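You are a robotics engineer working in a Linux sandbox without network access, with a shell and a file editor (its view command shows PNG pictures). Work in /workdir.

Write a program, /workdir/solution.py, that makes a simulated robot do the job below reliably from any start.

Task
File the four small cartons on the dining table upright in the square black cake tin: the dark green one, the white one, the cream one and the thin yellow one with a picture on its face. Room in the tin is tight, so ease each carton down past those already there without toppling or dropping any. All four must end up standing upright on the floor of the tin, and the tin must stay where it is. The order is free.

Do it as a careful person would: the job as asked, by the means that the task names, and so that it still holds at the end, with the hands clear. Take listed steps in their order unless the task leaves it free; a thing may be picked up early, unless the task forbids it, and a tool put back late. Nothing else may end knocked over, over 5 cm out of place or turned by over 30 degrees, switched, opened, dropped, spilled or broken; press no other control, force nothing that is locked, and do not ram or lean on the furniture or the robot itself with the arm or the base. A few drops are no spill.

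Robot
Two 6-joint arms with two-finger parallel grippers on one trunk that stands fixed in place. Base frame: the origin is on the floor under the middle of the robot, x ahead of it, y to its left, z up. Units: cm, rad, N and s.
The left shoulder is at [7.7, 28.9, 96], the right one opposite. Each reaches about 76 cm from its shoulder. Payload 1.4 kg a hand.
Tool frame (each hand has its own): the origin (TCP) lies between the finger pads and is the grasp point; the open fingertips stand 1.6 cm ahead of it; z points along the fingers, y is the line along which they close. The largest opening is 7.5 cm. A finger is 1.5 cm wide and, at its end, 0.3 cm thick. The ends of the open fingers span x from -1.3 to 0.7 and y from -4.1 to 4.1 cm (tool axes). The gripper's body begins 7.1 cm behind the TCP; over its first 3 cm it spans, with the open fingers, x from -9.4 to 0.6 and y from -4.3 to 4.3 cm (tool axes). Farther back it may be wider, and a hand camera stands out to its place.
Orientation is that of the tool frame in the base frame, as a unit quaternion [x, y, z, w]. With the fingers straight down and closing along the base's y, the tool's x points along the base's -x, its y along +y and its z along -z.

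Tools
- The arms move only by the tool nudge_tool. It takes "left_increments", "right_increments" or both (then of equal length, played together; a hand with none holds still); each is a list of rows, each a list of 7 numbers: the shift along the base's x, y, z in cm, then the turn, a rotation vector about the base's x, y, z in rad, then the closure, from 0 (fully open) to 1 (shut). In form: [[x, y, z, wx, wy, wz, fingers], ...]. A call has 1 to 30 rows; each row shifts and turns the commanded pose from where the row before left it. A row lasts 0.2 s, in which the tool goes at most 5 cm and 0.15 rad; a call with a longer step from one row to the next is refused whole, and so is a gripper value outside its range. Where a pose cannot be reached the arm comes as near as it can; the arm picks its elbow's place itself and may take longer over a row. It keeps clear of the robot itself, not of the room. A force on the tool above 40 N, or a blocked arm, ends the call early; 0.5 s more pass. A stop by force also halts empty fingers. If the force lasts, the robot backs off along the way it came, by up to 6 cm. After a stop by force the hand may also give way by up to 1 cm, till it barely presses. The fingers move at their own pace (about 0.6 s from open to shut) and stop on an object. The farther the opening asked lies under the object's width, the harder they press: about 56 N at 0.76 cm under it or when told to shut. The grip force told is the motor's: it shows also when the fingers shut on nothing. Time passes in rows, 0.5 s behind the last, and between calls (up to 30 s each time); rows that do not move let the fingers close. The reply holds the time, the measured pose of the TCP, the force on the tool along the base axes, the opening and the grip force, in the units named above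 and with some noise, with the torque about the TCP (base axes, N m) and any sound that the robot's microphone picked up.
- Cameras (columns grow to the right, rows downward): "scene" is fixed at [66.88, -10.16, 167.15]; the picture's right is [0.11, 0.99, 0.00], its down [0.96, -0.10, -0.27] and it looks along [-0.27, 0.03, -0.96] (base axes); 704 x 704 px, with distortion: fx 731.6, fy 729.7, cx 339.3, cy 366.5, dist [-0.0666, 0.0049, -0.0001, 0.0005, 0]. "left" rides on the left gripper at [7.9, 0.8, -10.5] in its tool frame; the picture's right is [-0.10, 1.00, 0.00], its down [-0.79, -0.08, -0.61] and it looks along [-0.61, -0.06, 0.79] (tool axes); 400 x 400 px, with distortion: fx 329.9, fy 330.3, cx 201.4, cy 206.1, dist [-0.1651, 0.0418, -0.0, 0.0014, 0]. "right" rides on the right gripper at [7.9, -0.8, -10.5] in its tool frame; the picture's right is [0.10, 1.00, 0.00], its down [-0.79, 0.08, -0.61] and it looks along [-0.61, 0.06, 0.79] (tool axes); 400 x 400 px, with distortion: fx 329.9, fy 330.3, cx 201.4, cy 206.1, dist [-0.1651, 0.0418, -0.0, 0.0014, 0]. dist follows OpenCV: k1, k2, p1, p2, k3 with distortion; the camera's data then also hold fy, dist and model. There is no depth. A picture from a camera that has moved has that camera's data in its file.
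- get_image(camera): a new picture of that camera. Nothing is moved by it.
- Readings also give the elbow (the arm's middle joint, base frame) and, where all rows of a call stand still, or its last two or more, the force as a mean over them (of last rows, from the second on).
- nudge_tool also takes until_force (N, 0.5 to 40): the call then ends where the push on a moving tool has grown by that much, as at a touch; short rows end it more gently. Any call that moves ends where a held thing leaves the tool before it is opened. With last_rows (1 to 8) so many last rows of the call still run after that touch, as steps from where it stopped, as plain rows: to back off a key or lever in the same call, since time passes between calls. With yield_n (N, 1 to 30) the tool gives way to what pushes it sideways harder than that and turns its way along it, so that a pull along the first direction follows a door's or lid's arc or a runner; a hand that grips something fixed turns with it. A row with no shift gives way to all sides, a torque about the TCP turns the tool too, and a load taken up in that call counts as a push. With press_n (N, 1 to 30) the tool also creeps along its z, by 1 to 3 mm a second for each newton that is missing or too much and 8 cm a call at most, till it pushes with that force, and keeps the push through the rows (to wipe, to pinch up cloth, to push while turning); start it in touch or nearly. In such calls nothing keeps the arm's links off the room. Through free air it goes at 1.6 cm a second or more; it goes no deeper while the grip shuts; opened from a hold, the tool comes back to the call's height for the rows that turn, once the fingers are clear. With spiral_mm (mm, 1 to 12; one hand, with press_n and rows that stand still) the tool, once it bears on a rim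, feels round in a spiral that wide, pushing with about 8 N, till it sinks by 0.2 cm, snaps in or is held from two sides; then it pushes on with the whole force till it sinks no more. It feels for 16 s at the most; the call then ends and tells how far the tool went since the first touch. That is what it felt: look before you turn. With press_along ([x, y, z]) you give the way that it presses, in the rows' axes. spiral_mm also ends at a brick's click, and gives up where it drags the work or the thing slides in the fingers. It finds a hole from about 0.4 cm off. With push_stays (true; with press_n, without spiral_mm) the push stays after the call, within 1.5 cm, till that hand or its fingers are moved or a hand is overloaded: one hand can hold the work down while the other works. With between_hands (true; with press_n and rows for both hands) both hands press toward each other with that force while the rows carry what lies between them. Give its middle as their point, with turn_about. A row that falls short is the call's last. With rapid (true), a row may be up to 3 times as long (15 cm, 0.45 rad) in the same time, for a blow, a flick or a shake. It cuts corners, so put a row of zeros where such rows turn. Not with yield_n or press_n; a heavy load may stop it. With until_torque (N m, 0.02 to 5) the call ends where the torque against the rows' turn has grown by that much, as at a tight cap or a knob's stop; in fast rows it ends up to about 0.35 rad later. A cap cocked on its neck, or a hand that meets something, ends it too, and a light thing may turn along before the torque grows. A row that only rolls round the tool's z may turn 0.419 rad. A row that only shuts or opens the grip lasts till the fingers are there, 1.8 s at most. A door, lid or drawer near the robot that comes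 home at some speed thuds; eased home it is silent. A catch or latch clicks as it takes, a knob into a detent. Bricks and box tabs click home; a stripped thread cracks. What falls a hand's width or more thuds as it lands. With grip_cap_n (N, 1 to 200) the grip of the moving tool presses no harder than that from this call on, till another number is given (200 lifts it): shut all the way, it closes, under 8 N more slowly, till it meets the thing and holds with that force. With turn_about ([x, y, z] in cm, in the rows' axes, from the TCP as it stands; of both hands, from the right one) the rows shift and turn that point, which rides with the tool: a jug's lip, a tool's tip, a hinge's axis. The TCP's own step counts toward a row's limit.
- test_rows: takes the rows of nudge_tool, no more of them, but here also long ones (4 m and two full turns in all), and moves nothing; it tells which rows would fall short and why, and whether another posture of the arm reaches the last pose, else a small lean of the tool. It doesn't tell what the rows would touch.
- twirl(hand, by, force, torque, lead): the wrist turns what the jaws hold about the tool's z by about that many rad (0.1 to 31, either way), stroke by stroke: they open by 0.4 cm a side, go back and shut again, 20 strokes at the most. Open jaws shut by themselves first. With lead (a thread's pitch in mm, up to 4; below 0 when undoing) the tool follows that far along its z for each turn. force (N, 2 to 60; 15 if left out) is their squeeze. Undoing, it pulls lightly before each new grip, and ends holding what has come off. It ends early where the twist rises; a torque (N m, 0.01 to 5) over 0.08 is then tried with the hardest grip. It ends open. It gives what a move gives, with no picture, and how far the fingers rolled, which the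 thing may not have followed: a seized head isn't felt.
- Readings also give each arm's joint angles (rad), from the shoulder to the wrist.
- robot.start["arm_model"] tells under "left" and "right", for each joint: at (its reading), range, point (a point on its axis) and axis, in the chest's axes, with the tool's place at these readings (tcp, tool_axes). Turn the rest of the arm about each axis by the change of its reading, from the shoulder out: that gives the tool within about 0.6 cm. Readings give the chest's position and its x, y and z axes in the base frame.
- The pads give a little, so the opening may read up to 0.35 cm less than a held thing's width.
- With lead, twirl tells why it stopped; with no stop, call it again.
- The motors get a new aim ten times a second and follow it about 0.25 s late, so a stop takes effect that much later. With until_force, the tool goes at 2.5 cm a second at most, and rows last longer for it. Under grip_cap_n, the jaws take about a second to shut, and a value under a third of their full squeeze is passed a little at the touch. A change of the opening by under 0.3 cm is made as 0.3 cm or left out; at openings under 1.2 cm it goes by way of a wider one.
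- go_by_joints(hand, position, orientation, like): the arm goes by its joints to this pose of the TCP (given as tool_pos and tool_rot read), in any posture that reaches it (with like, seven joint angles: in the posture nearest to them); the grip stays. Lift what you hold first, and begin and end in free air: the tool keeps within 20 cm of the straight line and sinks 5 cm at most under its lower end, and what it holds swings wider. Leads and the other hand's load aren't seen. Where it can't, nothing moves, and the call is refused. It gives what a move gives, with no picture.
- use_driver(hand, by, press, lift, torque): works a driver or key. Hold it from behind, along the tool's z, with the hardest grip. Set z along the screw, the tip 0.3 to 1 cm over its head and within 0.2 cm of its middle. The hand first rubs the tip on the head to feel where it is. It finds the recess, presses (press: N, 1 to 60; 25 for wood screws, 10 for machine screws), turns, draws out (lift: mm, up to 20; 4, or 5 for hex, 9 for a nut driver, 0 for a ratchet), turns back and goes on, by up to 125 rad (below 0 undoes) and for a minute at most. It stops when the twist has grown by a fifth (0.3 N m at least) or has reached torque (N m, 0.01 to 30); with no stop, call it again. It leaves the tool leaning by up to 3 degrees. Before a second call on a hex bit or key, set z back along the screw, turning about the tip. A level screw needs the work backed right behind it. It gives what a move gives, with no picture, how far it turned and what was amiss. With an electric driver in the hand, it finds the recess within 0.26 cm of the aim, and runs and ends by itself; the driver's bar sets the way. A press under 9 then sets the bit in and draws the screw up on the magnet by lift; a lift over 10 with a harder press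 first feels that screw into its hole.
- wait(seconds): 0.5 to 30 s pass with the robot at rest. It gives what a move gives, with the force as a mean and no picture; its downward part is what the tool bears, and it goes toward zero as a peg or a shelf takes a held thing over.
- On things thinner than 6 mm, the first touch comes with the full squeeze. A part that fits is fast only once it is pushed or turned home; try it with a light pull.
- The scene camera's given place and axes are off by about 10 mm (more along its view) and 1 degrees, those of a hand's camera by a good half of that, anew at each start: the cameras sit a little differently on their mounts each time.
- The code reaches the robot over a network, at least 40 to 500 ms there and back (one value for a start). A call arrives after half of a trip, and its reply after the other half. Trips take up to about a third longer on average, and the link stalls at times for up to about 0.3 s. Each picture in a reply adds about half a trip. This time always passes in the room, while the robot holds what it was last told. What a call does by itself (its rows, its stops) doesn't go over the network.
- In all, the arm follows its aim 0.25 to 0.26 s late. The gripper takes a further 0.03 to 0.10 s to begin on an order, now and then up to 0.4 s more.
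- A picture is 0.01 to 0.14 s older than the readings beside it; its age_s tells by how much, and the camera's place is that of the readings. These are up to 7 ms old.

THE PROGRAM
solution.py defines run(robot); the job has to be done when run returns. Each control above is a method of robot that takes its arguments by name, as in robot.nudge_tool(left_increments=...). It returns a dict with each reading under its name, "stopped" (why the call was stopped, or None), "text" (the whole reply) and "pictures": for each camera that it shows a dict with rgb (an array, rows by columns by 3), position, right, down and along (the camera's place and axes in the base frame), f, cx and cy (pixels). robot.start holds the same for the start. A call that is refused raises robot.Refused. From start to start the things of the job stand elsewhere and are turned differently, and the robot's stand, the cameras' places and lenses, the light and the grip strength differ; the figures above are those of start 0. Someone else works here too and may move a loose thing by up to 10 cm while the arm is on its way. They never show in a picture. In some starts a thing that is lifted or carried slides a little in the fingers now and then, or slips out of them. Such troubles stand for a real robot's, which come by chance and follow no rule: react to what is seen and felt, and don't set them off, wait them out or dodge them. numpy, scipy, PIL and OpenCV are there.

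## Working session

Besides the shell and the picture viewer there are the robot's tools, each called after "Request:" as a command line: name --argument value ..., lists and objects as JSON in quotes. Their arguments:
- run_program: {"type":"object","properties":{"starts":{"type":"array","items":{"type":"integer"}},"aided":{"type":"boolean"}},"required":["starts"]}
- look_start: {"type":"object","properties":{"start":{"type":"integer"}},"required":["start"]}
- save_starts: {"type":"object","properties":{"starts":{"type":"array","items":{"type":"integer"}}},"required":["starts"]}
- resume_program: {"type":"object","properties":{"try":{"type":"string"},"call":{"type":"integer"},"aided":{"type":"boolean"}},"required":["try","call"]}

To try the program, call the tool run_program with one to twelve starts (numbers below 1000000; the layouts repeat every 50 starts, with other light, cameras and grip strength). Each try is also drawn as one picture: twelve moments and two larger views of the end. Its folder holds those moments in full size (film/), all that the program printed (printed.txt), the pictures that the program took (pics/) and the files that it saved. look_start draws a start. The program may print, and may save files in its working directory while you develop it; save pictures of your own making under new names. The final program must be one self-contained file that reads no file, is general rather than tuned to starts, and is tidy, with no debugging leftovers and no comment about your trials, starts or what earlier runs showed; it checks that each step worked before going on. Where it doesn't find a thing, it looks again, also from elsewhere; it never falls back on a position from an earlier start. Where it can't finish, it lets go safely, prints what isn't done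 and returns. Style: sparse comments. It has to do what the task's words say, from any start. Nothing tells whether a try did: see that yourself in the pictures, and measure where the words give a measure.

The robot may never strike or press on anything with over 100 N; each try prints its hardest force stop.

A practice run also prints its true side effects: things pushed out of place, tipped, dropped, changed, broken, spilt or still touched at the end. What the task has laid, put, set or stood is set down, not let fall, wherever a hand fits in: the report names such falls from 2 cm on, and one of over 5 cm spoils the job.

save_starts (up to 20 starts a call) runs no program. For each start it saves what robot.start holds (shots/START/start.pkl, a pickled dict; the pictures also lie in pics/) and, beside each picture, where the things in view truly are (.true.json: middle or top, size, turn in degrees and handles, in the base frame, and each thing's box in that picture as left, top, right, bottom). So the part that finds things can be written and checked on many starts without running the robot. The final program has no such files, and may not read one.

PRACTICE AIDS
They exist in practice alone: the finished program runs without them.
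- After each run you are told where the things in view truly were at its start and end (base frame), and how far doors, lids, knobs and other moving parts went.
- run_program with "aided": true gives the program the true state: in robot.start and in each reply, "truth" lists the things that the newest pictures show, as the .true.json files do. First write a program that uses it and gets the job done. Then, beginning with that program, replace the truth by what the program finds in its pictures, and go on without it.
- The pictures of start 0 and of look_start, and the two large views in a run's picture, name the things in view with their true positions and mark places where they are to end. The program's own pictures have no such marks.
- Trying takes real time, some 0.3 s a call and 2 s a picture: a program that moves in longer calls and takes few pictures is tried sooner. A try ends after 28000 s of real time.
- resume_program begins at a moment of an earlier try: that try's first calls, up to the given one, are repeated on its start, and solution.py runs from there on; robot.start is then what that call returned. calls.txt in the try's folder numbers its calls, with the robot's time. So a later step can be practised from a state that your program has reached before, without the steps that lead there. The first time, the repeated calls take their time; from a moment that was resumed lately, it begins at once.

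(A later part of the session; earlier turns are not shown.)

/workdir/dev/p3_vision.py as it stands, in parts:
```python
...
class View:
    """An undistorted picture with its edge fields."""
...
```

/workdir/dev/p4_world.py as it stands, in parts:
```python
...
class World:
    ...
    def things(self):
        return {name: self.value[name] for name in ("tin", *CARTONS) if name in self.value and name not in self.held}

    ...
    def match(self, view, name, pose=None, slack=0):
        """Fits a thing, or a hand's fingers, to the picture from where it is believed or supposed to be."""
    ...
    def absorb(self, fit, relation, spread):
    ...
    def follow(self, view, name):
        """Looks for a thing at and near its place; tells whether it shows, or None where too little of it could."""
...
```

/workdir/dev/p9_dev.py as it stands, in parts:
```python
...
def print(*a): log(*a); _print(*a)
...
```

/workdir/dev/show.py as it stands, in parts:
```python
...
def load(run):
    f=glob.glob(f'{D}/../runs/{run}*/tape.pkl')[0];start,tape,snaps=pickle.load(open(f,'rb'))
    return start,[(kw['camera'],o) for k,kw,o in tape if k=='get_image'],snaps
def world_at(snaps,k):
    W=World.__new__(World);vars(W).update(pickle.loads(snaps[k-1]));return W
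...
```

```bash
cd /workdir/dev; cat p6_exec.py p9_dev.py show.py build.py boot.py
```

```text
# ---------------------------------------------------------------- doing the job

GRIP_FORCE = 10
FAST, CARRYING, SLOW = 2.6, 1.6, 0.45  # cm a row


class Setback(Exception):
    """A step didn't work out; the job goes on from a fresh look."""


class Job:
    def __init__(self, robot):
        self.robot, self.world = robot, World(robot.start)
        self.closure = {hand: 0.0 for hand in HANDS}
        self.parked, self.surveyed, self.spots = set(), set(), []
        for hand in HANDS:
            self.world.digest(View(robot.start["pictures"][hand], hand))

    # Moving

    def send(self, hand, steps, **options):
        rows = [[*map(float, step), self.closure[hand]] for step in steps]
        for first in range(0, len(rows), 30):
            try:
                reply = self.robot.nudge_tool(**{hand + "_increments": rows[first:first + 30]}, **options)
            except self.robot.Refused as refusal:
                raise Setback(f"a move was refused: {refusal}")
            self.world.readings = reply
            self.parked.discard(hand)
            for name, holder in list(self.world.held.items()):
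                if holder == hand and self.closure[hand] == 1 and not self.holds(hand, name):
                    self.world.forget(name)
                    raise Setback(f"the {name} carton slipped out")
            if reply["stopped"] or any("out of reach" in key for key in reply):
                log(reply["text"])  # DEV
                raise Setback(f"the {hand} arm stopped short")

    def holds(self, hand, name):
        return abs(self.world.width(hand) + 0.1 - span(name, inverse(self.world.value[name]))) < 0.5

    def follow(self, hand, poses, pace):
        """Leads the tool from where it is through true poses, starting and ending gently."""
        world = self.world
        aims = np.array([arm_chain(hand, q)[2] for q in [world.joints_read(hand), *world.joints_for(hand, poses)]])
        changes = np.array([difference(b, a) for a, b in zip(aims, aims[1:])])
        rows = np.hypot(np.linalg.norm(changes[:, :3], axis=1), 20 * np.linalg.norm(changes[:, 3:], axis=1)) / pace
        marks = np.r_[0, np.cumsum(rows + 1e-6)]
        count = int(marks[-1]) + 1 + 3 * (marks[-1] > 3)
        speeds = np.minimum(np.minimum(np.arange(count), np.arange(count)[::-1]) + 1, 3)
        times = np.minimum(np.r_[0, np.cumsum(speeds)] / speeds.sum() * marks[-1], marks[-1])
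        path = frame(np.column_stack([np.interp(times, marks, axis) for axis in aims[:, :3, 3].T]),
                     Slerp(marks, Rotation.from_matrix(aims[:, :3, :3]))(times).as_matrix())
        self.send(hand, [difference(b, a) for a, b in zip(path, path[1:])])

    def glide(self, hand, goal, pace):
        if self.world.leeway(hand, goal) < -0.02:
            raise Setback(f"a pose is beyond the {hand} arm")
        self.follow(hand, goal[None], pace)

    def settle(self, hand, goal, pace, across=0.15, upward=0.3):
        """Goes to a pose and makes up for what the soft joints leave undone."""
        for attempt in range(6):
            tool = self.world.tool(hand)
            if 0 < goal[2, 3] - tool[2, 3] < 2 * upward:
                goal = raised(goal, tool[2, 3] - goal[2, 3])
            error = np.abs(difference(goal, tool))
            if (error < (across, across, upward, 0.02, 0.02, 0.02)).all():
                break
            self.glide(hand, goal, pace)
        log(f"   settle {attempt} {difference(self.world.tool(hand), goal) * [1, 1, 1, 57, 57, 57]}")  # DEV

    def rise(self, hand, height, pace):
        self.glide(hand, raised(self.world.tool(hand), height), pace)

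    def travel(self, hand, goal, least=0, pace=FAST):
        """Rises as far as needed and crosses to above the goal; returns the pose aimed at."""
        poses = route(self.world, hand, goal, least)
        if poses is None:
            raise Setback(f"the {hand} hand has no clear way")
        log(f"   route {hand} up {poses[0, 2, 3] - self.world.tool(hand)[2, 3]:.1f} to {poses[-1, :3, 3]} (+{poses[-1, 2, 3] - goal[2, 3]:.1f})")  # DEV
        for _ in range(2):
            if poses[0, 2, 3] - self.world.tool(hand)[2, 3] > 0.7:
                self.glide(hand, poses[0], min(pace, CARRYING))
        self.follow(hand, poses[1:], pace)
        return poses[-1]

    def open(self, hand, width):
        self.closure[hand] = float(np.clip(1 - width / OPEN, 0, 1))
        if abs(self.world.width(hand) - width) > 0.1:
            self.send(hand, np.zeros((2, 6)))

    def park(self, hand):
        if hand not in self.parked:
            self.travel(hand, pointing((30, -44 * HANDS[hand], 102), -0.5 * HANDS[hand], 0.5))
            self.open(hand, OPEN)
            self.parked.add(hand)

    def work_with(self, hand):
        for other in HANDS:
            if other != hand:
                self.park(other)

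    # Looking

    def look(self, camera):
        view = View(self.robot.get_image(camera=camera)["pictures"][camera], camera)
        SNAPS.append(pickle.dumps({k: v for k, v in vars(self.world).items() if k != "notes"}))  # DEV
        shown = self.world.digest(view)
        log(f"  look {camera} #{PICS[0]} t={self.world.readings['t']:.0f} " + " ".join(f"{n[0]}{f.quality * 100:.0f}/{f.count}({np.linalg.norm(f.change[:3]):.1f},{57 * np.linalg.norm(f.change[3:]):.0f})" + "!" * (shown.get(n) is False) for n, f in self.world.notes.items()))  # DEV
        audit(self.world)  # DEV
        return view, shown

    def look_from(self, hand, target, aside):
        pose = viewpoint(self.world, hand, target, aside)
        if pose is None:
            return None
        self.work_with(hand)
        self.travel(hand, pose)
        return self.look(hand)

    def update(self, view, shown):
        for name in shown:
            if shown[name] is False and name not in self.world.held:
                self.world.forget(name)
        self.world.find(view, RESTS[:1], 0.68)
        self.world.find(view, RESTS, 0.58)

    def take_stock(self):
        """Finds everything anew with the arms out of the way, and with the hands' cameras if need be."""
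        for hand in HANDS:
            self.park(hand)
        self.update(*self.look("scene"))
        stations = (("left", (40, 10)), ("right", (50, -15)), ("left", (60, 5)), ("right", (65, -25)),
                    ("left", (35, 25)), ("right", (40, 0)))
        for hand, target in stations:
            if self.world.unknown():
                seen = self.look_from(hand, np.array([*target, TABLE + 4]), 0)
                if seen:
                    self.world.find(seen[0], RESTS, 0.62)
                    self.update(*self.look("scene"))
        if "tin" not in self.world.value:
            raise Setback("the tin can't be found")
        if not self.spots:
            tin = self.world.value["tin"]
            self.spots = [pose[:2, 3] + share * (tin[:2, 3] - pose[:2, 3]) for pose in self.world.things().values()
                          if not in_tin(pose, tin) for share in (0.1, 0.35)]

    def survey(self, hand, name):
        """Looks from two sides, which tells how the arm truly stands to the things."""
        target = (self.world.value["tin"][:3, 3] + self.world.value[name][:3, 3]) / 2
        for aside in (-0.5 * HANDS[hand], 0.5 * HANDS[hand]):
            seen = self.look_from(hand, target, aside)
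            if seen:
                self.expect(seen[1])
        self.surveyed.add(hand)

    def expect(self, shown):
        """Makes sure by the fixed camera that what a hand's camera missed is still in its place."""
        missed = [name for name in shown if shown[name] is False and name not in self.world.held]
        if missed:
            again = self.look("scene")[1]
            gone = [name for name in missed if again[name] is False]
            for name in gone:
                self.world.forget(name)
            if gone:
                raise Setback(f"the {gone[0]} one isn't where it was")

    # Handling

    def pick(self, move):
        name, hand, world = move.name, move.hand, self.world
        planned, width = world.value[name], opening(name, move.grasp)
        snug = width - span(name, move.grasp) < 1
        self.work_with(hand)
        self.travel(hand, planned @ move.grasp, 7.5)
        self.open(hand, width)
        for height in (7.5, 4.5, 0):
            for attempt in range(4):
                goal = raised(world.value[name] @ move.grasp, height)
                self.settle(hand, goal, CARRYING if height > 5 else SLOW, 0.5 if height > 5 else 0.07 if snug else 0.2,
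                            0.6 if height > 5 else 0.3)
                if height == 4.5 and not snug:
                    break
                shown = self.look(hand)[1]
                if shown[name] is False:
                    world.forget(name)
                    raise Setback(f"the {name} carton isn't where it was")
                self.expect(shown)
                change = difference(world.value[name], planned)
                if np.linalg.norm(change[:2]) > 1.5 or 0.2 < abs(change[5]) < 3:
                    raise Setback(f"the {name} carton has been moved")
                if abs(change[5]) > 3:
                    move = move._replace(grasp=HALF_TURN @ move.grasp, place=move.place @ HALF_TURN)
                    planned = world.value[name]
                off = (inverse(world.tool(hand)) @ raised(world.value[name] @ move.grasp, height))[:3, 3]
                log(f"   off {height} {off}")  # DEV
                if height > 5 or abs(off[1]) < (0.1 if snug and height else 0.35) and np.linalg.norm(off) < 0.8:
                    break
        self.closure[hand] = 1.0
        self.send(hand, np.zeros((3, 6)), grip_cap_n=GRIP_FORCE)
        log(f"   shut {world.width(hand)} {world.readings[hand + '_grasp_force']}")  # DEV
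        world.grip(name, hand)
        if not self.holds(hand, name):
            world.forget(name)
            raise Setback(f"the {name} carton wasn't gripped")
        self.rise(hand, 2.5, SLOW)
        return move._replace(grasp=inverse(world.value[name]))

    def stance(self, move):
        return move.place @ inverse(self.world.value[move.name])

    def suits(self, move):
        """Whether the carton, as it now sits in the fingers, can still be set down as planned."""
        goal = self.stance(move)
        around = placed(goal, hand_spheres(move.hand, opening(move.name, move.grasp)))
        room = min(gap(around, box) for box in surroundings(self.world))
        outline = placed(move.place, carton_spheres(move.name))
        room = min(room, *(gap(outline, box) for box in surroundings(self.world)))
        return room > 0.2 and self.world.leeway(move.hand, goal) > 0.02

    def place(self, move):
        name, hand, world = move.name, move.hand, self.world
        tin = world.value["tin"]
        for _ in range(3):
            self.travel(hand, self.stance(move), 3, CARRYING)
            self.expect(self.look(hand)[1])
            move, tin = move._replace(place=world.value["tin"] @ inverse(tin) @ move.place), world.value["tin"]
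            log(f"   in hand {difference(world.value[name], inverse(move.grasp)) * [1, 1, 1, 57, 57, 57]} w {world.width(hand)}")  # DEV
            if self.suits(move):
                break
            move = plan(world, self.to_do(), self.spots)
            if move is None:
                raise Setback(f"there is no place for the {name} carton")
        height = max(world.tool(hand)[2, 3] - self.stance(move)[2, 3], 3)
        self.settle(hand, raised(self.stance(move), height), SLOW, 0.2, 0.8)
        self.settle(hand, raised(self.stance(move), 1.5), 0.8, 0.25, 0.5)
        self.look(hand)
        log(f"   in hand {difference(world.value[name], inverse(move.grasp)) * [1, 1, 1, 57, 57, 57]} w {world.width(hand)}")  # DEV
        move = move._replace(place=world.value["tin"] @ inverse(tin) @ move.place)
        self.settle(hand, raised(self.stance(move), 1), SLOW)
        self.touch_down(hand, self.stance(move))
        self.release(hand, name)

    def touch_down(self, hand, goal):
        """Lowers the carton a little past where it should bear; the soft joints take up the rest."""
        self.glide(hand, raised(goal, -0.3), 0.3)
        for _ in range(3):
            height = self.world.tool(hand)[2, 3] - goal[2, 3]
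            log(f"   down {height:.2f} F {self.world.readings[hand + '_ft_force']}")  # DEV
            self.send(hand, [(0, 0, -0.2, 0, 0, 0)] * 2)
            if max(height, 0) - self.world.tool(hand)[2, 3] + goal[2, 3] < 0.1 and height < 0.2:
                break

    def release(self, hand, name):
        world = self.world
        pose = world.locate(name)[0]
        log(f"   release at {(inverse(world.value['tin']) @ pose)[:3, 3] - (0, 0, HALF[name][2] + TIN_FLOOR)} lean {np.degrees(pose[2, :2])} F {world.readings[hand + '_ft_force']}")  # DEV
        self.open(hand, opening(name, inverse(world.value[name])))
        world.rest(name, pose, 0.25, 0.04)
        self.rise(hand, 5.5, SLOW)
        shown = self.look(hand)[1]
        if shown[name] is False:
            raise Setback(f"the {name} carton doesn't stand where it was put")

    def to_do(self):
        things = self.world.things()
        return [name for name in CARTONS if name in self.world.value and
                not (name in things and upright(things[name]) and in_tin(things[name], things["tin"]))]

    def step(self):
        """Makes the next move; returns False when none is left."""
        move = plan(self.world, self.to_do(), self.spots) if self.to_do() else None
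        if move is None:
            return False
        log(f"MOVE {move.name} {move.hand} tilt {np.degrees(np.arctan2(-(move.place @ move.grasp)[2, 0], -(move.place @ move.grasp)[2, 2])):.0f} span {span(move.name, move.grasp)} to {(inverse(self.world.value['tin']) @ move.place)[:3, 3]} cost {plan.last[0]:.1f}")  # DEV
        if move.hand not in self.surveyed:
            self.survey(move.hand, move.name)
            return True
        self.place(move if self.world.held else self.pick(move))
        return True

    def recover(self):
        """Frees each empty hand from what it stands among."""
        for hand in HANDS:
            if hand not in self.parked and hand not in self.world.held.values():
                if self.closure[hand] == 1:
                    self.open(hand, min(OPEN, self.world.width(hand) + SPREAD))
                height = TABLE + 15 - self.world.tool(hand)[2, 3]
                if height > 1:
                    self.rise(hand, min(height, 6), SLOW)


def run(robot):
    job = Job(robot)
    for _ in range(10):
        try:
            if not job.world.held:
                job.recover()
                job.take_stock()
            moves = 0
            while moves < 16 and job.step():
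                moves += 1
            if not moves:
                break
        except Setback as setback:
            print("Setback:", setback)
    left = job.to_do() + job.world.unknown()
    print("Not filed: " + ", ".join(left) if left else "All four cartons stand in the tin.")


import pickle, traceback
np.set_printoptions(precision=2, suppress=True, linewidth=200)
PICS, LINES, TAPE, SNAPS = [0], [], [], []
def log(*a): LINES.append(" ".join(map(str, a)))
_print = print
def print(*a): log(*a); _print(*a)
NAMES = {'box of stock cubes': 'green', 'box of bay leaves': 'white', 'box of dried yeast': 'cream', 'box of cake candles': 'yellow'}
TRUE = {}
def audit(W):
    o = TAPE[-1][2]
    if "truth" not in o: return
    out = ""
    for t in list(TAPE[0][2].get("truth", [])) * (not TRUE) + list(o["truth"]):
        if t["name"] == "cake tin1": TRUE["tin"] = np.array(t["top"][:2] + [76.]), t["yaw"], 0
        if t["name"] in NAMES:
            n = NAMES[t["name"]]; new = np.array(t["centre"]), t["yaw"], t["tilt"]
            if n in TRUE and n not in W.held and np.linalg.norm(new[0] - TRUE[n][0]) > 0.15 and n not in TRUE.get("was", []): out += f" TRUE-MOVED {n} {new[0] - TRUE[n][0]} tilt {t['tilt']}"
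            TRUE[n] = new
    TRUE["was"] = list(W.held)
    if "tin" in W.value and "tin" in TRUE:
        T = W.value["tin"]; dy = (np.degrees(np.arctan2(T[1, 0], T[0, 0])) - TRUE["tin"][1] + 45) % 90 - 45
        for t in o["truth"]:
            n = NAMES.get(t["name"])
            if n in W.value and n in W.notes and W.notes[n].count > 24:
                P = W.locate(n)[0]; e = P[:3, 3] - T[:3, 3] - spin(2, np.radians(dy)) @ (TRUE[n][0] - TRUE["tin"][0])
                ey = (np.degrees(np.arctan2(P[1, 0], P[0, 0])) - dy - t["yaw"] + 180) % 360 - 180
                if n in W.held or np.linalg.norm(e) > 0.4 or abs(ey) > 3 or t["tilt"] > 1: out += f" {n[0]}err {e.round(1)} yaw {ey:.0f} tilt {t['tilt']}"
    if out: log("     true:" + out)
class Tap:
    def __init__(s, r): s.r, s.start, s.Refused = r, r.start, r.Refused
    def __getattr__(s, k):
        def call(**kw):
            o = getattr(s.r, k)(**kw)
            PICS[0] += k == "get_image"
            TAPE.append((k, kw, o))
            return o
        return call
_run = run
def run(robot):
    PICS[0] = 0; LINES.clear(); TAPE.clear(); SNAPS.clear(); TRUE.clear()
    try:
        _run(Tap(robot))
    except Exception:
        print(traceback.format_exc())
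    open("log.txt", "w").write("\n".join(LINES) + "\n")
    pickle.dump((robot.start, TAPE, SNAPS), open("tape.pkl", "wb"))
from boot import *
import sys,mont
def load(run):
    f=glob.glob(f'{D}/../runs/{run}*/tape.pkl')[0];start,tape,snaps=pickle.load(open(f,'rb'))
    return start,[(kw['camera'],o) for k,kw,o in tape if k=='get_image'],snaps
def world_at(snaps,k):
    W=World.__new__(World);vars(W).update(pickle.loads(snaps[k-1]));return W
def overlay(W,v,z=1.5,gamma=0.7,crop=None):
    im=np.clip(v.image@np.linalg.inv(OPPONENT.T),0,255);im=(255*(im/255)**gamma).astype(np.uint8)[:,:,::-1];im=cv2.resize(im,None,fx=z,fy=z,interpolation=cv2.INTER_CUBIC)
    cam=W.locate(v.key)[0]
    for n in [x for x in('tin',*CARTONS) if x in W.value]+[v.source]*(v.source in HANDS):
        pose=W.locate(n)[0];rows=W.unhidden(v,n,pose)(0.9);rel=inverse(cam)@pose;pts=carry(rel,rows[:,:3]);k=(pts[:,2]>2)&(sample(v.valid,v.project(pts))>.99)
        if v.source in HANDS and n not in HANDS:
            for part in gripper_solids(W.width(v.source)): k&=~blocked(pts,np.zeros(3),solid(carry(inverse(W.value[v.key]),part)))
        rows,pts=rows[k],pts[k]
        if not len(rows): continue
        uv=v.project(pts);t=unit(v.project(pts+0.01*rows[:,3:6]@rel[:3,:3].T)-uv);a=agreement(v,0.9,uv,t[:,::-1]*(1,-1),rows[:,6]>0)
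        for p,x in zip(uv,a): cv2.circle(im,tuple(int(round(c)) for c in((p+.5)*z-.5)*16),14,(255,60,0) if x>.4 else(0,0,255),-1,cv2.LINE_AA,4)
    return im
if __name__=='__main__':
    start,pics,snaps=load(sys.argv[1]);ims=[]
    for a in sys.argv[2:]:
        k=int(a.rstrip('br'));cam,o=pics[k-1];v=View(o['pictures'][cam],cam);W=world_at(snaps,k)
        if a[-1] not in'br':
            sh=W.digest(v);print(k,cam,{n:(round(float(f.quality),2),f.count,f.change.round(2).tolist()) for n,f in W.notes.items() if f.count},sh)
        ims.append(overlay(W,v) if a[-1]!='r' else o['pictures'][cam]['rgb'][...,::-1].copy());cv2.putText(ims[-1],a,(5,22),0,.8,(0,255,255),2)
    n=len(ims);mont.mont(ims,D+'/../view/a.png',min(n,2 if n in(2,4) else 3),648 if n in(1,2,4) else 480)
import sys,os
D=os.path.dirname(os.path.abspath(__file__))
final='final' in sys.argv
head=open(D+'/p0_head.py').read()
parts=[open(f'{D}/{p}.py').read().strip('\n') for p in['p1_geom','p1b_arm','p2_print','p3_vision','p3b_fit','p4_world','p5_plan','p6_exec']]
s=head.rstrip('\n')+'\n\n'+'\n\n\n'.join(parts)+'\n'
if final:
    s=''.join(l for l in s.splitlines(True) if not l.rstrip().endswith('# DEV'))
else:
    s+=open(D+'/p9_dev.py').read()
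open(D+'/../solution.py','w').write(s);print(len(s.splitlines()),'lines')
import collections,time,zlib,base64,functools,itertools,numpy as np,cv2,pickle,json,glob,os
from scipy.spatial import ConvexHull
from scipy.spatial.transform import Rotation,Slerp
np.set_printoptions(precision=2,suppress=True,linewidth=200)
D=os.path.dirname(os.path.abspath(__file__))
def log(*a): print(*a)
exec(open(D+'/p1_geom.py').read())
exec(open(D+'/old_geom_tail.py').read())
exec(open(D+'/p1b_arm.py').read())
if os.path.exists(D+'/p2_print.py'): exec(open(D+'/p2_print.py').read())
for _f in ['p3_vision','p3b_fit','p4_world','p5_plan','p6_exec']:
    if os.path.exists(f'{D}/{_f}.py'): exec(compile(open(f'{D}/{_f}.py').read(),f'{D}/{_f}.py','exec'))
NAMES={'box of stock cubes':'green','box of bay leaves':'white','box of dried yeast':'cream','box of cake candles':'yellow'}
def truth_poses(things):
    P={}
    for t in things:
        if t['name'] in NAMES:
            n=NAMES[t['name']];c=list(t['centre'])
            if t['tilt']==0 and abs(t['foot_top_z'][0]-76)<0.01: c[2]=76+HALF[n][2]
            P[n]=frame(c,spin(2,np.radians(t['yaw'])))
        if t['name']=='cake tin1': P['tin']=frame(t['top'][:2]+[76],spin(2,np.radians(t['yaw'])))
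    return P
def shot_truth(i):
    return truth_poses(json.load(open(f'{D}/../shots/{i}/pics/000_scene.true.json'))['things'])
def feats(view,cam,P,blur,tool=None,width=7.5):
    out=[];eye=cam[:3,3]
    sol={n:solid(carry(P[n],corners(-HALF[n]-.1,HALF[n]+.1))) for n in P if n!='tin'}
    if tool is not None:
        for k,c in enumerate([finger_corners(width-0.8,1),finger_corners(width-0.8,-1),finger_corners(width+0.8,1),finger_corners(width+0.8,-1),PALM+[0,0,0.6]]): sol[k]=solid(carry(tool,c))
    for b,n in enumerate(P):
        e=carry(inverse(P[n]),eye[None])[0]
        E=tin_edges(e,view.f,blur) if n=='tin' else carton_edges(n,e,view.f,blur)
        X=carry(P[n],E[:,:3]);T=E[:,3:6]@P[n][:3,:3].T
        k=np.ones(len(X),bool)
        for m,s in sol.items():
            if m!=n: k&=~blocked(X,eye,s)
        if n!='tin' and 'tin' in P: k&=~behind_tin(carry(inverse(P['tin']),X),carry(inverse(P['tin']),eye[None])[0])
        out.append(np.column_stack([X,T,E[:,6],np.full(len(X),b)])[k])
    F=np.vstack(out);C=carry(inverse(cam),F[:,:3]);uv=view.project(C)
    k=(C[:,2]>2)&(sample(view.valid,uv)>0.99) if len(F) else np.zeros(0,bool)
    return F[k]
def lin(view,cam,F,pivot):
    X=F[:,:3];C=carry(inverse(cam),X);uv=view.project(C)
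    Jp=view.f/C[:,2,None,None]*np.concatenate([np.broadcast_to(np.eye(2),(len(C),2,2)),-(C[:,:2]/C[:,2:])[...,None]],2)@cam[:3,:3].T
    t=unit((Jp@F[:,3:6,None])[...,0]);n=np.column_stack([t[:,1],-t[:,0]])
    J=-np.concatenate([Jp,np.cross((X-pivot)[:,None],Jp)],2)
    return uv,n,J
def apply(T,th,pivot):
    r=turn(th[3:]);return frame(r@(T[:3,3]-pivot)+pivot+th[:3],r@T[:3,:3])
def fitcam(view,P,sig,tool=None,width=7.5,N=12000,seed=0,th0=None):
    rng=np.random.default_rng(seed);cam0=view.nominal;pivot=cam0[:3,3] if tool is None else tool[:3,3]
    def at(th,blur):
        cam=apply(cam0,th,pivot);F=feats(view,cam,P,blur,None if tool is None else apply(tool,th,pivot),width)
        return (F,)+lin(view,cam,F,pivot+th[:3])
    if th0 is None:
        F,uv,n,J=at(np.zeros(6),4.5)
        if len(F)<10: return None
        sg=F[:,6]>0;Js=(J*sig).reshape(-1,6);H=Js.T@Js/len(F)
        def sc(Z): return agreement(view,4.5,uv+(Z@Js.T).reshape(len(Z),-1,2),n,sg).sum(1)-0.5*(Z*Z).sum(1)
        Z=rng.normal(size=(N,6));S=sc(Z)
        for step in(8,5,3):
            k=np.argsort(-S)[:150];L=np.linalg.cholesky(np.linalg.inv(H/step**2*3+np.eye(6)*3))
            Z2=Z[k,None]+rng.normal(size=(150,16,6))@L.T;Z2[:,0]=Z[k];S2=sc(Z2.reshape(-1,6)).reshape(150,16)
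            Z=Z2[np.arange(150),S2.argmax(1)];S=S2.max(1)
        c=[]
        for k in np.argsort(-S):
            if all((Z[k]-z)@H@(Z[k]-z)>25 for z in c): c.append(Z[k])
            if len(c)==4: break
        c=[z*sig for z in c]
    else: c=[th0]
    best=None
    for th in c:
        for blur,reach in [(2.5,3.5),(2.5,2.5),(1.5,2),(1.5,1.5),(0.8,1.2),(0.8,0.9),(0.8,0.8)][0 if th0 is None else 3:]:
            F,uv,n,J=at(th,blur)
            if len(F)<5: break
            d,w=edge_offsets(view,blur,uv,n,F[:,6]>0,reach);A=np.einsum('ni,nij->nj',n,J);s=np.zeros(6)
            for it in range(4):
                W=w/(1+((d-A@s)/(reach*(1.0,0.7,0.5,0.5)[it]))**2)/(2*reach)**2
                Hh=A.T@(W[:,None]*A)+np.diag(sig**-2.)
                s=np.linalg.solve(Hh,A.T@(W*d)-th/sig**2)
            th=th+s
        else:
            F,uv,n,J=at(th,0.8)
            if len(F)<5: continue
            a=agreement(view,0.8,uv,n,F[:,6]>0);S=a.sum()-0.25*len(a)-((th/sig)**2).sum()
            if best is None or S>best['S']: best=dict(S=S,th=th,q=a.mean(),n=len(a),cam=apply(cam0,th,pivot),uv=uv,a=a,cov=np.linalg.inv(Hh),F=F,nn=n)
    return best
def draw(view,r,z=1):
    im=np.clip(view.image@np.linalg.inv(OPPONENT.T),0,255).astype(np.uint8)[:,:,::-1];im=cv2.resize(im,None,fx=z,fy=z,interpolation=cv2.INTER_CUBIC)
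    for p,a in zip(r['uv'],r['a']): cv2.circle(im,tuple(int(round(x)) for x in ((p+0.5)*z-0.5)*16),10,(255,0,0) if a>0.4 else (0,0,255),-1,cv2.LINE_AA,4)
    return im
def tool_of(r,h): return frame(r[h+'_tool_pos'],Rotation.from_quat(r[h+'_tool_rot']).as_matrix())
SS=np.array([1,1,1.5,.017,.017,.017]);SH=np.array([.7,.7,.7,.05,.05,.05])
```

```bash
cd /workdir/dev; export OMP_NUM_THREADS=1 OPENBLAS_NUM_THREADS=1; tail -40 ../runs/007_start61/log.txt; python3 show.py 007_start61 2r 2b 2 4
```

```text
MOVE yellow left tilt 30 span 2.0 to [4.5  2.17 5.4 ] cost 11.3
   route left up 0.0 to [41.23  2.81 92.92] (+8.9)
   settle 1 [ 0.28 -0.4   0.53 -0.38 -0.47 -0.23]
   loose tin [-3.22  0.45  0.    0.   -0.    0.01] flip False q 0.37 -> 0.76
   loose white [-0.07  3.48  0.   -0.    0.   -0.01] flip False q 0.15 -> 0.62
   loose cream [-0.49  3.55  0.04 -0.    0.   -0.01] flip False q 0.22 -> 0.78
   loose yellow [-0.74 -3.36  0.08 -0.    0.   -0.01] flip False q 0.14 -> 0.86
  look left #28 t=190 f79/125(0.0,0) t93/142(0.1,1) g21/66(0.4,1)! w55/195(0.0,0) c81/73(0.1,1) y85/159(0.0,0)
     true: gerr [ 3.5  2.1 -0.9] yaw 1 tilt 0 werr [ 0.9 -0.8 -0.7] yaw 1 tilt 0 cerr [ 1.3 -0.7 -0.5] yaw 1 tilt 0 yerr [ 0.8 -0.9 -0.7] yaw 1 tilt 0
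   loose tin [ 3.07 -0.4  -0.02  0.    0.    0.02] flip False q 0.06 -> 0.69
   loose white [ 0.07 -3.46 -0.01  0.    0.   -0.  ] flip False q 0.11 -> 0.90
   loose cream [ 0.62 -3.54  0.    0.    0.    0.03] flip False q 0.16 -> 0.89
  look scene #29 t=190 g88/121(0.0,0) t63/146(0.5,3) w88/85(0.0,0) c85/104(0.0,0) y6/51(0.1,0)!
     true: gerr [ 1.7  0.4 -0.9] yaw 3 tilt 0 werr [ 0.9 -0.2 -0.7] yaw 4 tilt 0 cerr [ 1.4  0.8 -0.5] yaw 4 tilt 0 yerr [-1.7 -3.2 -0.7] yaw 3 tilt 0
Setback: the yellow carton has been moved
   route left up 2.2 to [ 30.    44.   103.28] (+1.3)
   loose yellow [ 0.71  3.33 -0.07 -0.    0.    0.01] flip False q 0.19 -> 0.93
  look scene #30 t=200 g88/123(0.0,0) t91/327(0.3,3) w89/113(0.0,0) c81/104(0.0,0) y93/99(0.0,0)
     true: gerr [ 0.9  0.  -0.9] yaw 1 tilt 0 werr [ 0.5 -0.1 -0.7] yaw 1 tilt 0 cerr [ 0.7  0.2 -0.5] yaw 2 tilt 0 yerr [ 0.3 -0.1 -0.7] yaw 1 tilt 0
MOVE yellow left tilt 30 span 2.0 to [4.5  2.17 5.4 ] cost 11.3
   route left up 0.0 to [41.2   2.78 92.94] (+8.9)
   settle 1 [ 0.35 -0.28  0.5  -0.59 -0.49  0.14]
   loose tin [-3.1   0.37  0.02 -0.    0.   -0.01] flip False q 0.38 -> 0.80
   loose cream [-0.71  3.35  0.05 -0.    0.    0.02] flip False q 0.21 -> 0.74
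   loose yellow [-0.59 -3.37  0.08  0.   -0.   -0.  ] flip False q 0.10 -> 0.86
  look left #31 t=210 f79/125(0.0,0) t94/142(0.0,0) g26/61(0.4,0)! w14/122(0.5,0)! c79/70(0.1,1) y85/163(0.0,0)
     true: gerr [ 3.3  2.2 -0.9] yaw 1 tilt 0 werr [ 2.9  2.  -0.7] yaw 1 tilt 0 cerr [ 1.4 -0.6 -0.5] yaw 1 tilt 0 yerr [ 0.7 -0.9 -0.7] yaw 1 tilt 0
   loose tin [ 3.02 -0.25 -0.01  0.    0.    0.02] flip False q 0.17 -> 0.66
   loose cream [ 0.78 -3.38 -0.    0.    0.    0.01] flip False q 0.17 -> 0.89
   loose yellow [-0.45 -2.98  0.06 -0.   -0.   -0.15] flip True q 0.04 -> 0.73
  look scene #32 t=210 g88/121(0.0,0) w88/86(0.0,0) t60/144(0.5,4) c85/104(0.0,0) y79/24(0.3,6)
     true: gerr [ 1.8  0.4 -0.9] yaw 4 tilt 0 werr [ 1.  -0.3 -0.7] yaw 4 tilt 0 cerr [ 1.6  0.9 -0.5] yaw 4 tilt 0
   off 7.5 [ 0.58 -0.02  0.06]
   settle 1 [ 0.02 -0.07  0.08  0.32  0.11 -0.13]
   settle 4 [-0.16  0.16  0.    0.44  0.32 -0.17]
   loose tin [-3.62  0.51 -0.15  0.    0.01  0.06] flip False q 0.21 -> 0.86
  look left #33 t=221 f60/125(0.0,0) t89/110(0.1,0) w33/43(0.2,0)! y28/220(1.0,4)!
     true: TRUE-MOVED yellow [-4.3  1.8  0. ] tilt 0 werr [ 2.6  2.4 -0.5] yaw 0 tilt 0 yerr [ 6.8  0.4 -0.4] yaw 176 tilt 0
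Setback: the yellow carton isn't where it was
Not filed: green, white, cream, yellow
   loose tin [-3.08 -1.74  0.86 -0.04 -0.03 -0.07] flip False q 0.26 -> 0.79
   loose yellow [ 0.35 -3.2   0.02  0.    0.   -0.07] flip False q 0.16 -> 0.76
2 left {'fingers': (0.78, 124, [0.0, -0.01, 0.01, -0.0, 0.0, 0.0]), 'white': (0.76, 62, [-1.05, -1.56, 0.96, -0.02, 0.04, 0.04]), 'tin': (0.71, 351, [-0.13, 0.51, 0.22, -0.03, 0.01, -0.01]), 'cream': (-0.01, 60, [0.01, 0.03, -0.02, -0.0, -0.0, -0.0]), 'yellow': (0.83, 138, [0.02, 0.05, -0.04, 0.01, 0.0, 0.0])} {'white': True, 'tin': True, 'green': None, 'cream': False, 'yellow': True}
   loose tin [-2.12 -0.95  0.44  0.    0.   -0.08] flip False q 0.54 -> 0.75
   loose white [-0.51  3.59  0.07 -0.    0.   -0.08] flip False q -0.06 -> 0.80
4 left {'fingers': (0.88, 124, [0.01, -0.0, -0.0, 0.0, 0.0, 0.0]), 'tin': (0.68, 394, [-0.79, -0.74, 0.09, 0.01, 0.0, -0.0]), 'green': (-0.02, 55, [0.08, -0.09, -0.01, 0.0, -0.0, 0.0]), 'white': (0.79, 131, [-0.06, -0.01, 0.01, -0.0, 0.0, 0.0]), 'cream': (-0.01, 31, [-0.06, 0.24, 0.01, 0.0, 0.0, -0.01]), 'yellow': (0.28, 163, [0.2, -0.88, 0.01, -0.0, -0.0, -0.07])} {'tin': True, 'green': False, 'white': True, 'cream': False, 'yellow': False}
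```

View /workdir/view/a.png

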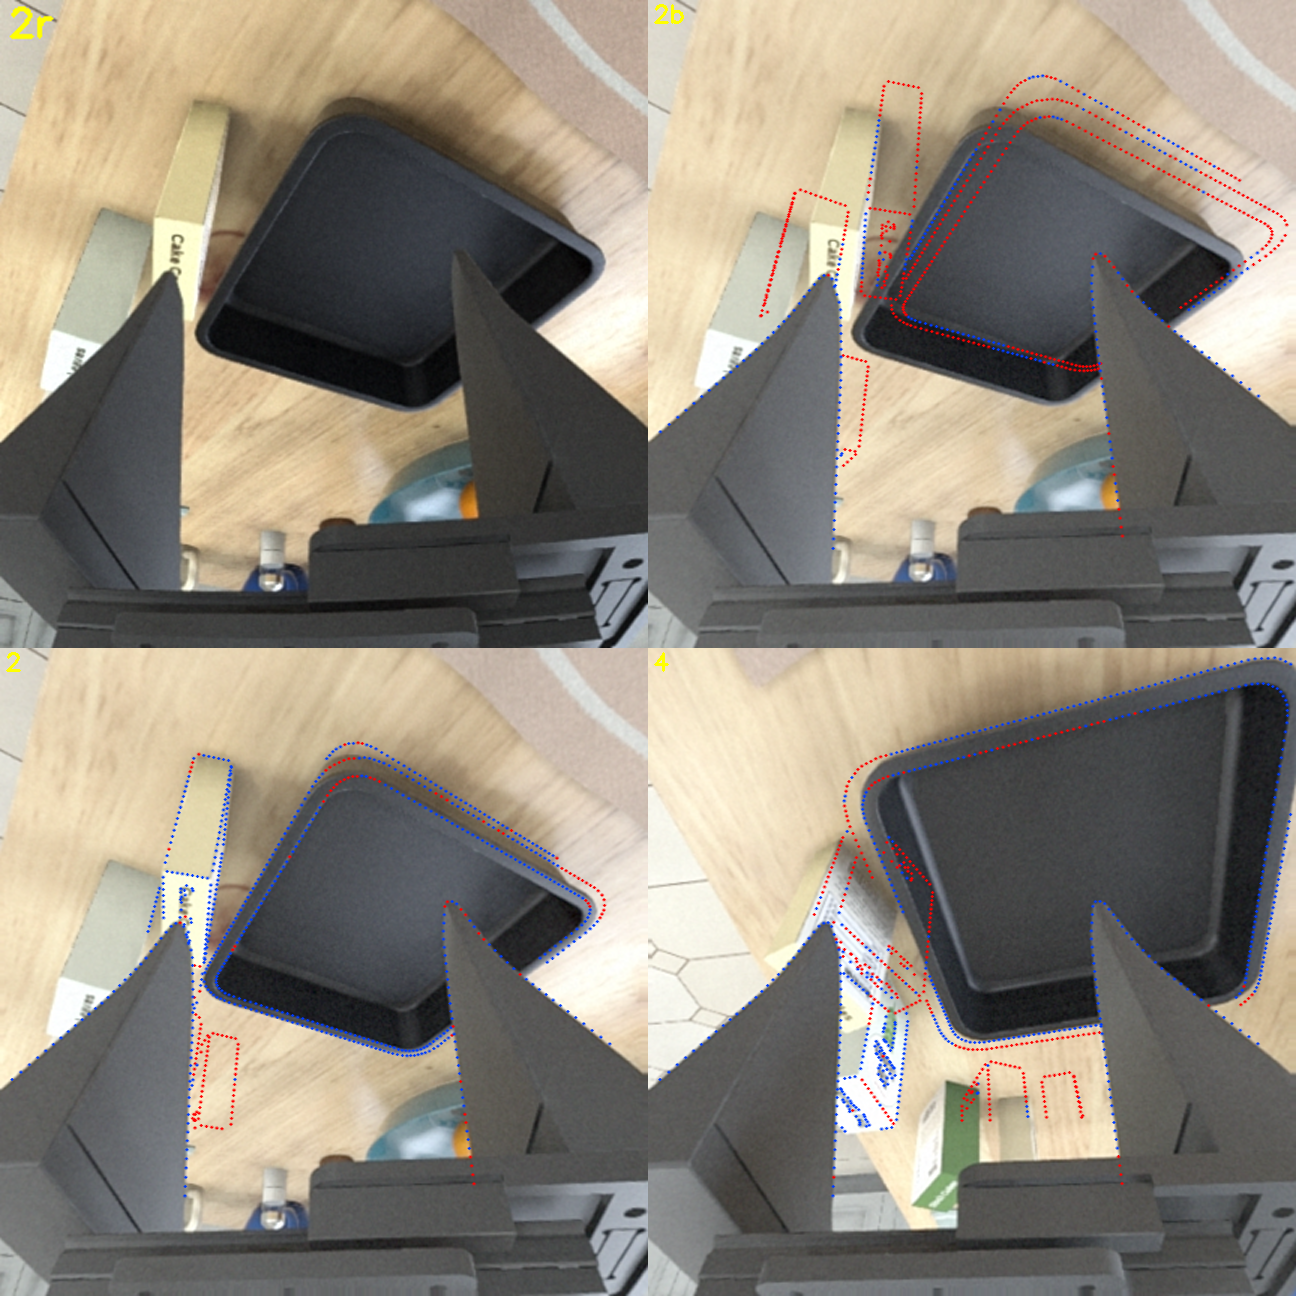

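```bash
cd /workdir/dev; export OMP_NUM_THREADS=1 OPENBLAS_NUM_THREADS=1; cat > /tmp/a.py <<'E'
import sys;sys.path.insert(0,'/workdir/dev')
from show import *
start,pics,snaps=load('007_start61')
cam,o=pics[1];v=View(o['pictures'][cam],cam);W=world_at(snaps,2);W.notes={}
W.follow(v,'left')
for n in W.things():
    t=time.time();f,rel,sp=W.match(v,n);print(n,round(f.quality,2),f.count,round(f.score,1),f.change,np.sqrt(np.diag(sp)),round(f.change@np.linalg.inv(sp)@f.change,1),round(time.time()-t,2))
f,rel,sp=W.match(v,'yellow');W.absorb(f,rel,sp)
for n in ['tin','white','cream','green']:
    t=time.time();f,rel,sp=W.match(v,n);print(n,round(f.quality,2),f.count,round(f.score,1),f.change,np.sqrt(np.diag(sp)),round(f.change@np.linalg.inv(sp)@f.change,1),round(time.time()-t,2))
    if f.quality>.6: W.absorb(f,rel,sp)
print(W.value['left','joints']*57)
E
python3 /tmp/a.py; for r in 51 53 58 66 73; do echo == $r; grep -E "loose|true|Setback|release|down" ../runs/007_start$r/log.txt | cut -c1-170 | head -60; done
```

```text
tin 0.79 410 195.7 [-1.68 -2.35  1.85 -0.08 -0.05 -0.03] [1.42 1.66 1.07 0.06 0.04 0.06] 7.4 0.07
green 0 0 0 [0. 0. 0. 0. 0. 0.] [1.65 1.96 2.06 0.05 0.06 0.06] 0.0 0.07
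white 0.76 62 26.8 [-1.06 -1.56  0.95 -0.02  0.04  0.04] [1.41 1.52 1.25 0.04 0.06 0.06] 2.0 0.06
cream 0.0 32 -9.6 [ 0.05  0.13 -0.18  0.   -0.   -0.  ] [1.41 2.31 2.28 0.04 0.06 0.06] 0.0 0.07
yellow 0.78 105 46.1 [ 0.66 -2.13  1.22  0.02 -0.06 -0.03] [1.36 1.32 0.88 0.04 0.06 0.06] 6.5 0.07
tin 0.79 394 189.9 [ 0.04 -0.5   0.2  -0.02 -0.   -0.  ] [0.31 0.45 0.4  0.02 0.01 0.03] 4.0 0.05
white 0.8 55 27.2 [ 0.02 -0.04 -0.04 -0.    0.    0.  ] [0.18 0.14 0.14 0.01 0.01 0.02] 0.3 0.01
cream 0 0 0 [0. 0. 0. 0. 0. 0.] [0.14 0.19 0.18 0.01 0.01 0.02] 0.0 0.0
green 0 0 0 [0. 0. 0. 0. 0. 0.] [0.11 0.19 0.17 0.01 0.01 0.02] 0.0 0.0
[-0.12  0.29  0.85  3.07 -1.62  2.4 ]
== 51
     true: yerr [ 0.2  0.  -0.1] yaw -1 tilt 1
     true: yerr [ 0.2 -0.1 -0.1] yaw -1 tilt 2
   down -0.15 F [-2.7, 1.4, 2.2]
   down -0.14 F [1.0, -0.6, 4.8]
   down -0.24 F [-1.6, 0.3, 2.9]
   release at [ 4.74  4.38 -0.32] lean [0.6  0.09] F [-2.4, 2.0, 4.5]
     true: werr [ 0.2 -0.3 -0.1] yaw -1 tilt 1
     true: werr [ 0.  -0.3 -0.1] yaw -1 tilt 2
   down 0.16 F [0.0, -0.7, 2.2]
   down -0.16 F [-5.9, 2.4, 2.6]
   down -0.14 F [0.1, -0.6, 3.1]
   release at [ 4.23 -4.95 -0.14] lean [-1.17 -0.36] F [0.1, 0.1, 5.0]
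     true: gerr [0.  0.2 0.1] yaw -0 tilt 1
     true: gerr [-0.   0.1 -0. ] yaw -1 tilt 2
   down -0.01 F [-3.4, -2.0, 0.4]
   release at [-3.67  3.89  0.12] lean [0.21 0.1 ] F [-1.8, -1.8, 1.3]
     true: cerr [0.  0.  0.1] yaw -0 tilt 1
     true: cerr [0.1 0.1 0. ] yaw -1 tilt 0
   down 0.04 F [-8.1, -5.7, 0.8]
   release at [-3.83 -4.12  0.05] lean [-0.34 -0.03] F [-6.8, -5.0, 3.8]
== 53
     true: yerr [0.2 0.1 0.2] yaw -0 tilt 1
     true: yerr [ 0.1 -0.1  0.2] yaw 0 tilt 0
   down 0.15 F [-4.8, 2.4, 1.3]
   release at [ 0.17 -2.14  0.09] lean [-0.5   0.46] F [-4.8, 1.4, 2.7]
     true: werr [ 0.1 -0.  -0. ] yaw -1 tilt 1
     true: werr [ 0.2  0.  -0. ] yaw 0 tilt 2
   down 0.23 F [3.9, -1.4, 1.6]
   down 0.04 F [-1.7, -0.3, 2.5]
   release at [ 4.99  5.67 -0.02] lean [ 1.45 -0.45] F [-0.5, 0.2, 3.1]
     true: gerr [ 0.2 -0.1  0.2] yaw 0 tilt 2
     true: gerr [-0.   0.   0.1] yaw 0 tilt 0
   down 0.29 F [-1.1, 0.1, 0.7]
   down 0.26 F [4.9, 5.3, 1.1]
   down 0.17 F [-0.7, -0.5, 2.0]
   release at [-3.5   4.19  0.09] lean [-1.67 -0.9 ] F [-4.4, -4.5, 2.5]
     true: cerr [ 0.1 -0.   0. ] yaw -0 tilt 1
     true: cerr [ 0.1 -0.   0. ] yaw -1 tilt 2
   down 0.14 F [0.0, 0.3, 0.9]
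   release at [-3.65 -5.53  0.09] lean [0.5  0.67] F [-1.8, -0.7, 2.5]
== 58
     true: werr [ 0.4  0.4 -0. ] yaw -1 tilt 0 yerr [ 0.3  0.5 -0. ] yaw -0 tilt 0
   loose tin [ 0.65 -0.08  0.1  -0.   -0.   -0.  ] flip False q 0.65 -> 0.78
     true: yerr [ 0.1 -0.1  0.1] yaw -1 tilt 1
     true: yerr [ 0.2 -0.1  0.2] yaw -0 tilt 1
   down 0.06 F [1.1, -0.9, 1.5]
   release at [ 4.65 -0.14  0.05] lean [0.63 0.5 ] F [5.2, -1.6, 2.0]
     true: gerr [0.1 0.1 0. ] yaw 0 tilt 2
     true: gerr [0.1 0.2 0.1] yaw 0 tilt 1
   down 0.04 F [-7.4, -2.8, 1.0]
   release at [-3.67 -4.01  0.1 ] lean [-1.01  0.63] F [-5.3, -1.8, 2.7]
   loose green [-0.26 -0.07 -0.01  0.    0.   -0.01] flip False q 0.78 -> 0.90
     true: werr [ 0.1  0.  -0. ] yaw -0 tilt 2
     true: werr [ 0.1 -0.1 -0.1] yaw -1 tilt 2
   down 0.07 F [-6.7, 1.4, -0.5]
   release at [0.06 4.32 0.05] lean [-0.57 -0.21] F [-6.9, 1.0, 2.8]
     true: werr [ 0.3 -0.3 -0.1] yaw -0 tilt 0
     true: cerr [0.1 0.4 0.1] yaw -0 tilt 3
     true: cerr [0.  0.3 0. ] yaw 0 tilt 1
   down -0.05 F [-0.2, -0.3, 1.6]
   release at [-5.75  3.88 -0.06] lean [-0.24 -0.76] F [-2.8, -1.7, 2.2]
     true: werr [ 0.3 -0.3 -0.1] yaw -0 tilt 0
   loose white [ 0.5  -0.06 -0.    0.   -0.   -0.  ] flip False q 0.46 -> 0.86
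== 66
     true: cerr [-0.   0.   0.1] yaw -0 tilt 1
     true: cerr [0.1 0.1 0. ] yaw -1 tilt 1
   down 0.09 F [-0.2, -0.2, 1.3]
   release at [-3.58 -4.21  0.09] lean [0.17 0.93] F [-1.7, -1.2, 1.4]
     true: cerr [ 0.  -0.   0.1] yaw -4 tilt 0
     true: cerr [-0.  -0.   0.1] yaw -3 tilt 0
     true: yerr [ 0.1 -0.1  0.1] yaw -1 tilt 0
     true: yerr [ 0.1 -0.1  0. ] yaw -0 tilt 1
   down -0.02 F [-2.9, 2.2, 1.8]
   release at [-4.28  4.37 -0.  ] lean [-0.37 -0.15] F [-1.4, 1.1, 2.9]
     true: werr [ 0.1 -0.2 -0.1] yaw -0 tilt 1
     true: werr [ 0.1 -0.1 -0.1] yaw 0 tilt 0
   down -0.01 F [-5.3, 2.2, 1.0]
   release at [ 3.87 -4.65  0.05] lean [ 0.47 -0.02] F [2.8, -2.0, 2.7]
   loose cream [ 0.36 -0.06 -0.02  0.    0.   -0.02] flip False q 0.60 -> 0.70
     true: cerr [ 0.2 -0.4  0. ] yaw -3 tilt 0
     true: cerr [ 0.1 -0.1  0. ] yaw -3 tilt 0
     true: cerr [ 0.1 -0.1  0. ] yaw -3 tilt 0
     true: gerr [ 0.2 -0.3  0. ] yaw -0 tilt 2 cerr [ 0.  -0.1  0. ] yaw -3 tilt 0
   loose cream [-0.01 -0.1   0.    0.   -0.    0.04] flip False q 0.44 -> 0.80
     true: gerr [ 0.2 -0.3 -0. ] yaw 0 tilt 0
   down 0.12 F [-1.0, 0.2, 1.1]
   release at [4.18 3.66 0.03] lean [-0.58 -0.37] F [-1.1, 0.3, 2.4]
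== 73
     true: yerr [0.4 0.  0.4] yaw 0 tilt 1
     true: yerr [0.6 0.2 0.9] yaw 0 tilt 0
   down 0.89 F [-5.5, -2.8, 3.6]
   down 0.77 F [-4.7, -1.7, 4.8]
   down 0.73 F [-5.7, -2.2, 4.7]
   release at [0.96 2.12 0.78] lean [-3.25 -0.48] F [-7.5, -3.7, 4.6]
     true: yerr [0.8 0.3 0. ] yaw 0 tilt 0
     true: yerr [0.7 0.3 0. ] yaw 0 tilt 0
   loose yellow [ 0.37 -0.34  0.02 -0.   -0.    0.14] flip False q 0.65 -> 0.80
     true: yerr [0.2 0.4 0. ] yaw 7 tilt 0
     true: gerr [-0.   0.3  0.4] yaw 0 tilt 2
     true: gerr [0.1 0.1 0. ] yaw -0 tilt 0 yerr [0.4 0.4 0. ] yaw 6 tilt 0
   down 0.05 F [-2.0, -0.4, 2.5]
   release at [-3.76  5.85  0.  ] lean [-0.84 -0.24] F [-3.0, -3.0, 2.3]
     true: yerr [0.3 0.4 0. ] yaw 6 tilt 0
   loose yellow [ 0.52 -0.23 -0.02  0.   -0.   -0.08] flip False q 0.43 -> 0.72
     true: cerr [0.  0.4 0. ] yaw 0 tilt 2
     true: cerr [0.1 0.2 0.1] yaw 0 tilt 0
   down 0.07 F [-2.0, -1.5, 1.8]
   release at [ 0.25 -6.05  0.09] lean [-0.63  0.32] F [-1.1, -1.1, 2.6]
     true: werr [0.3 0.1 0.2] yaw 1 tilt 1
   loose yellow [ 1.12  0.17 -0.    0.   -0.    0.11] flip False q 0.65 -> 0.86
     true: werr [ 0.3  0.1 -0. ] yaw 0 tilt 1 yerr [-0.4 -1.7 -0. ] yaw 17 tilt 0
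   down 0.52 F [2.4, 1.7, -1.8]
   down 0.60 F [-5.2, -2.2, 0.3]
   down 0.55 F [0.6, 0.6, 1.7]
   release at [-4.18 -2.    0.62] lean [-1.24 -0.08] F [-0.5, 0.5, 1.2]
     true: yerr [ 0.1 -2.  -0. ] yaw 11 tilt 0
   loose yellow [-1.07 -1.8   0.    0.   -0.   -0.17] flip False q 0.13 -> 0.96
```

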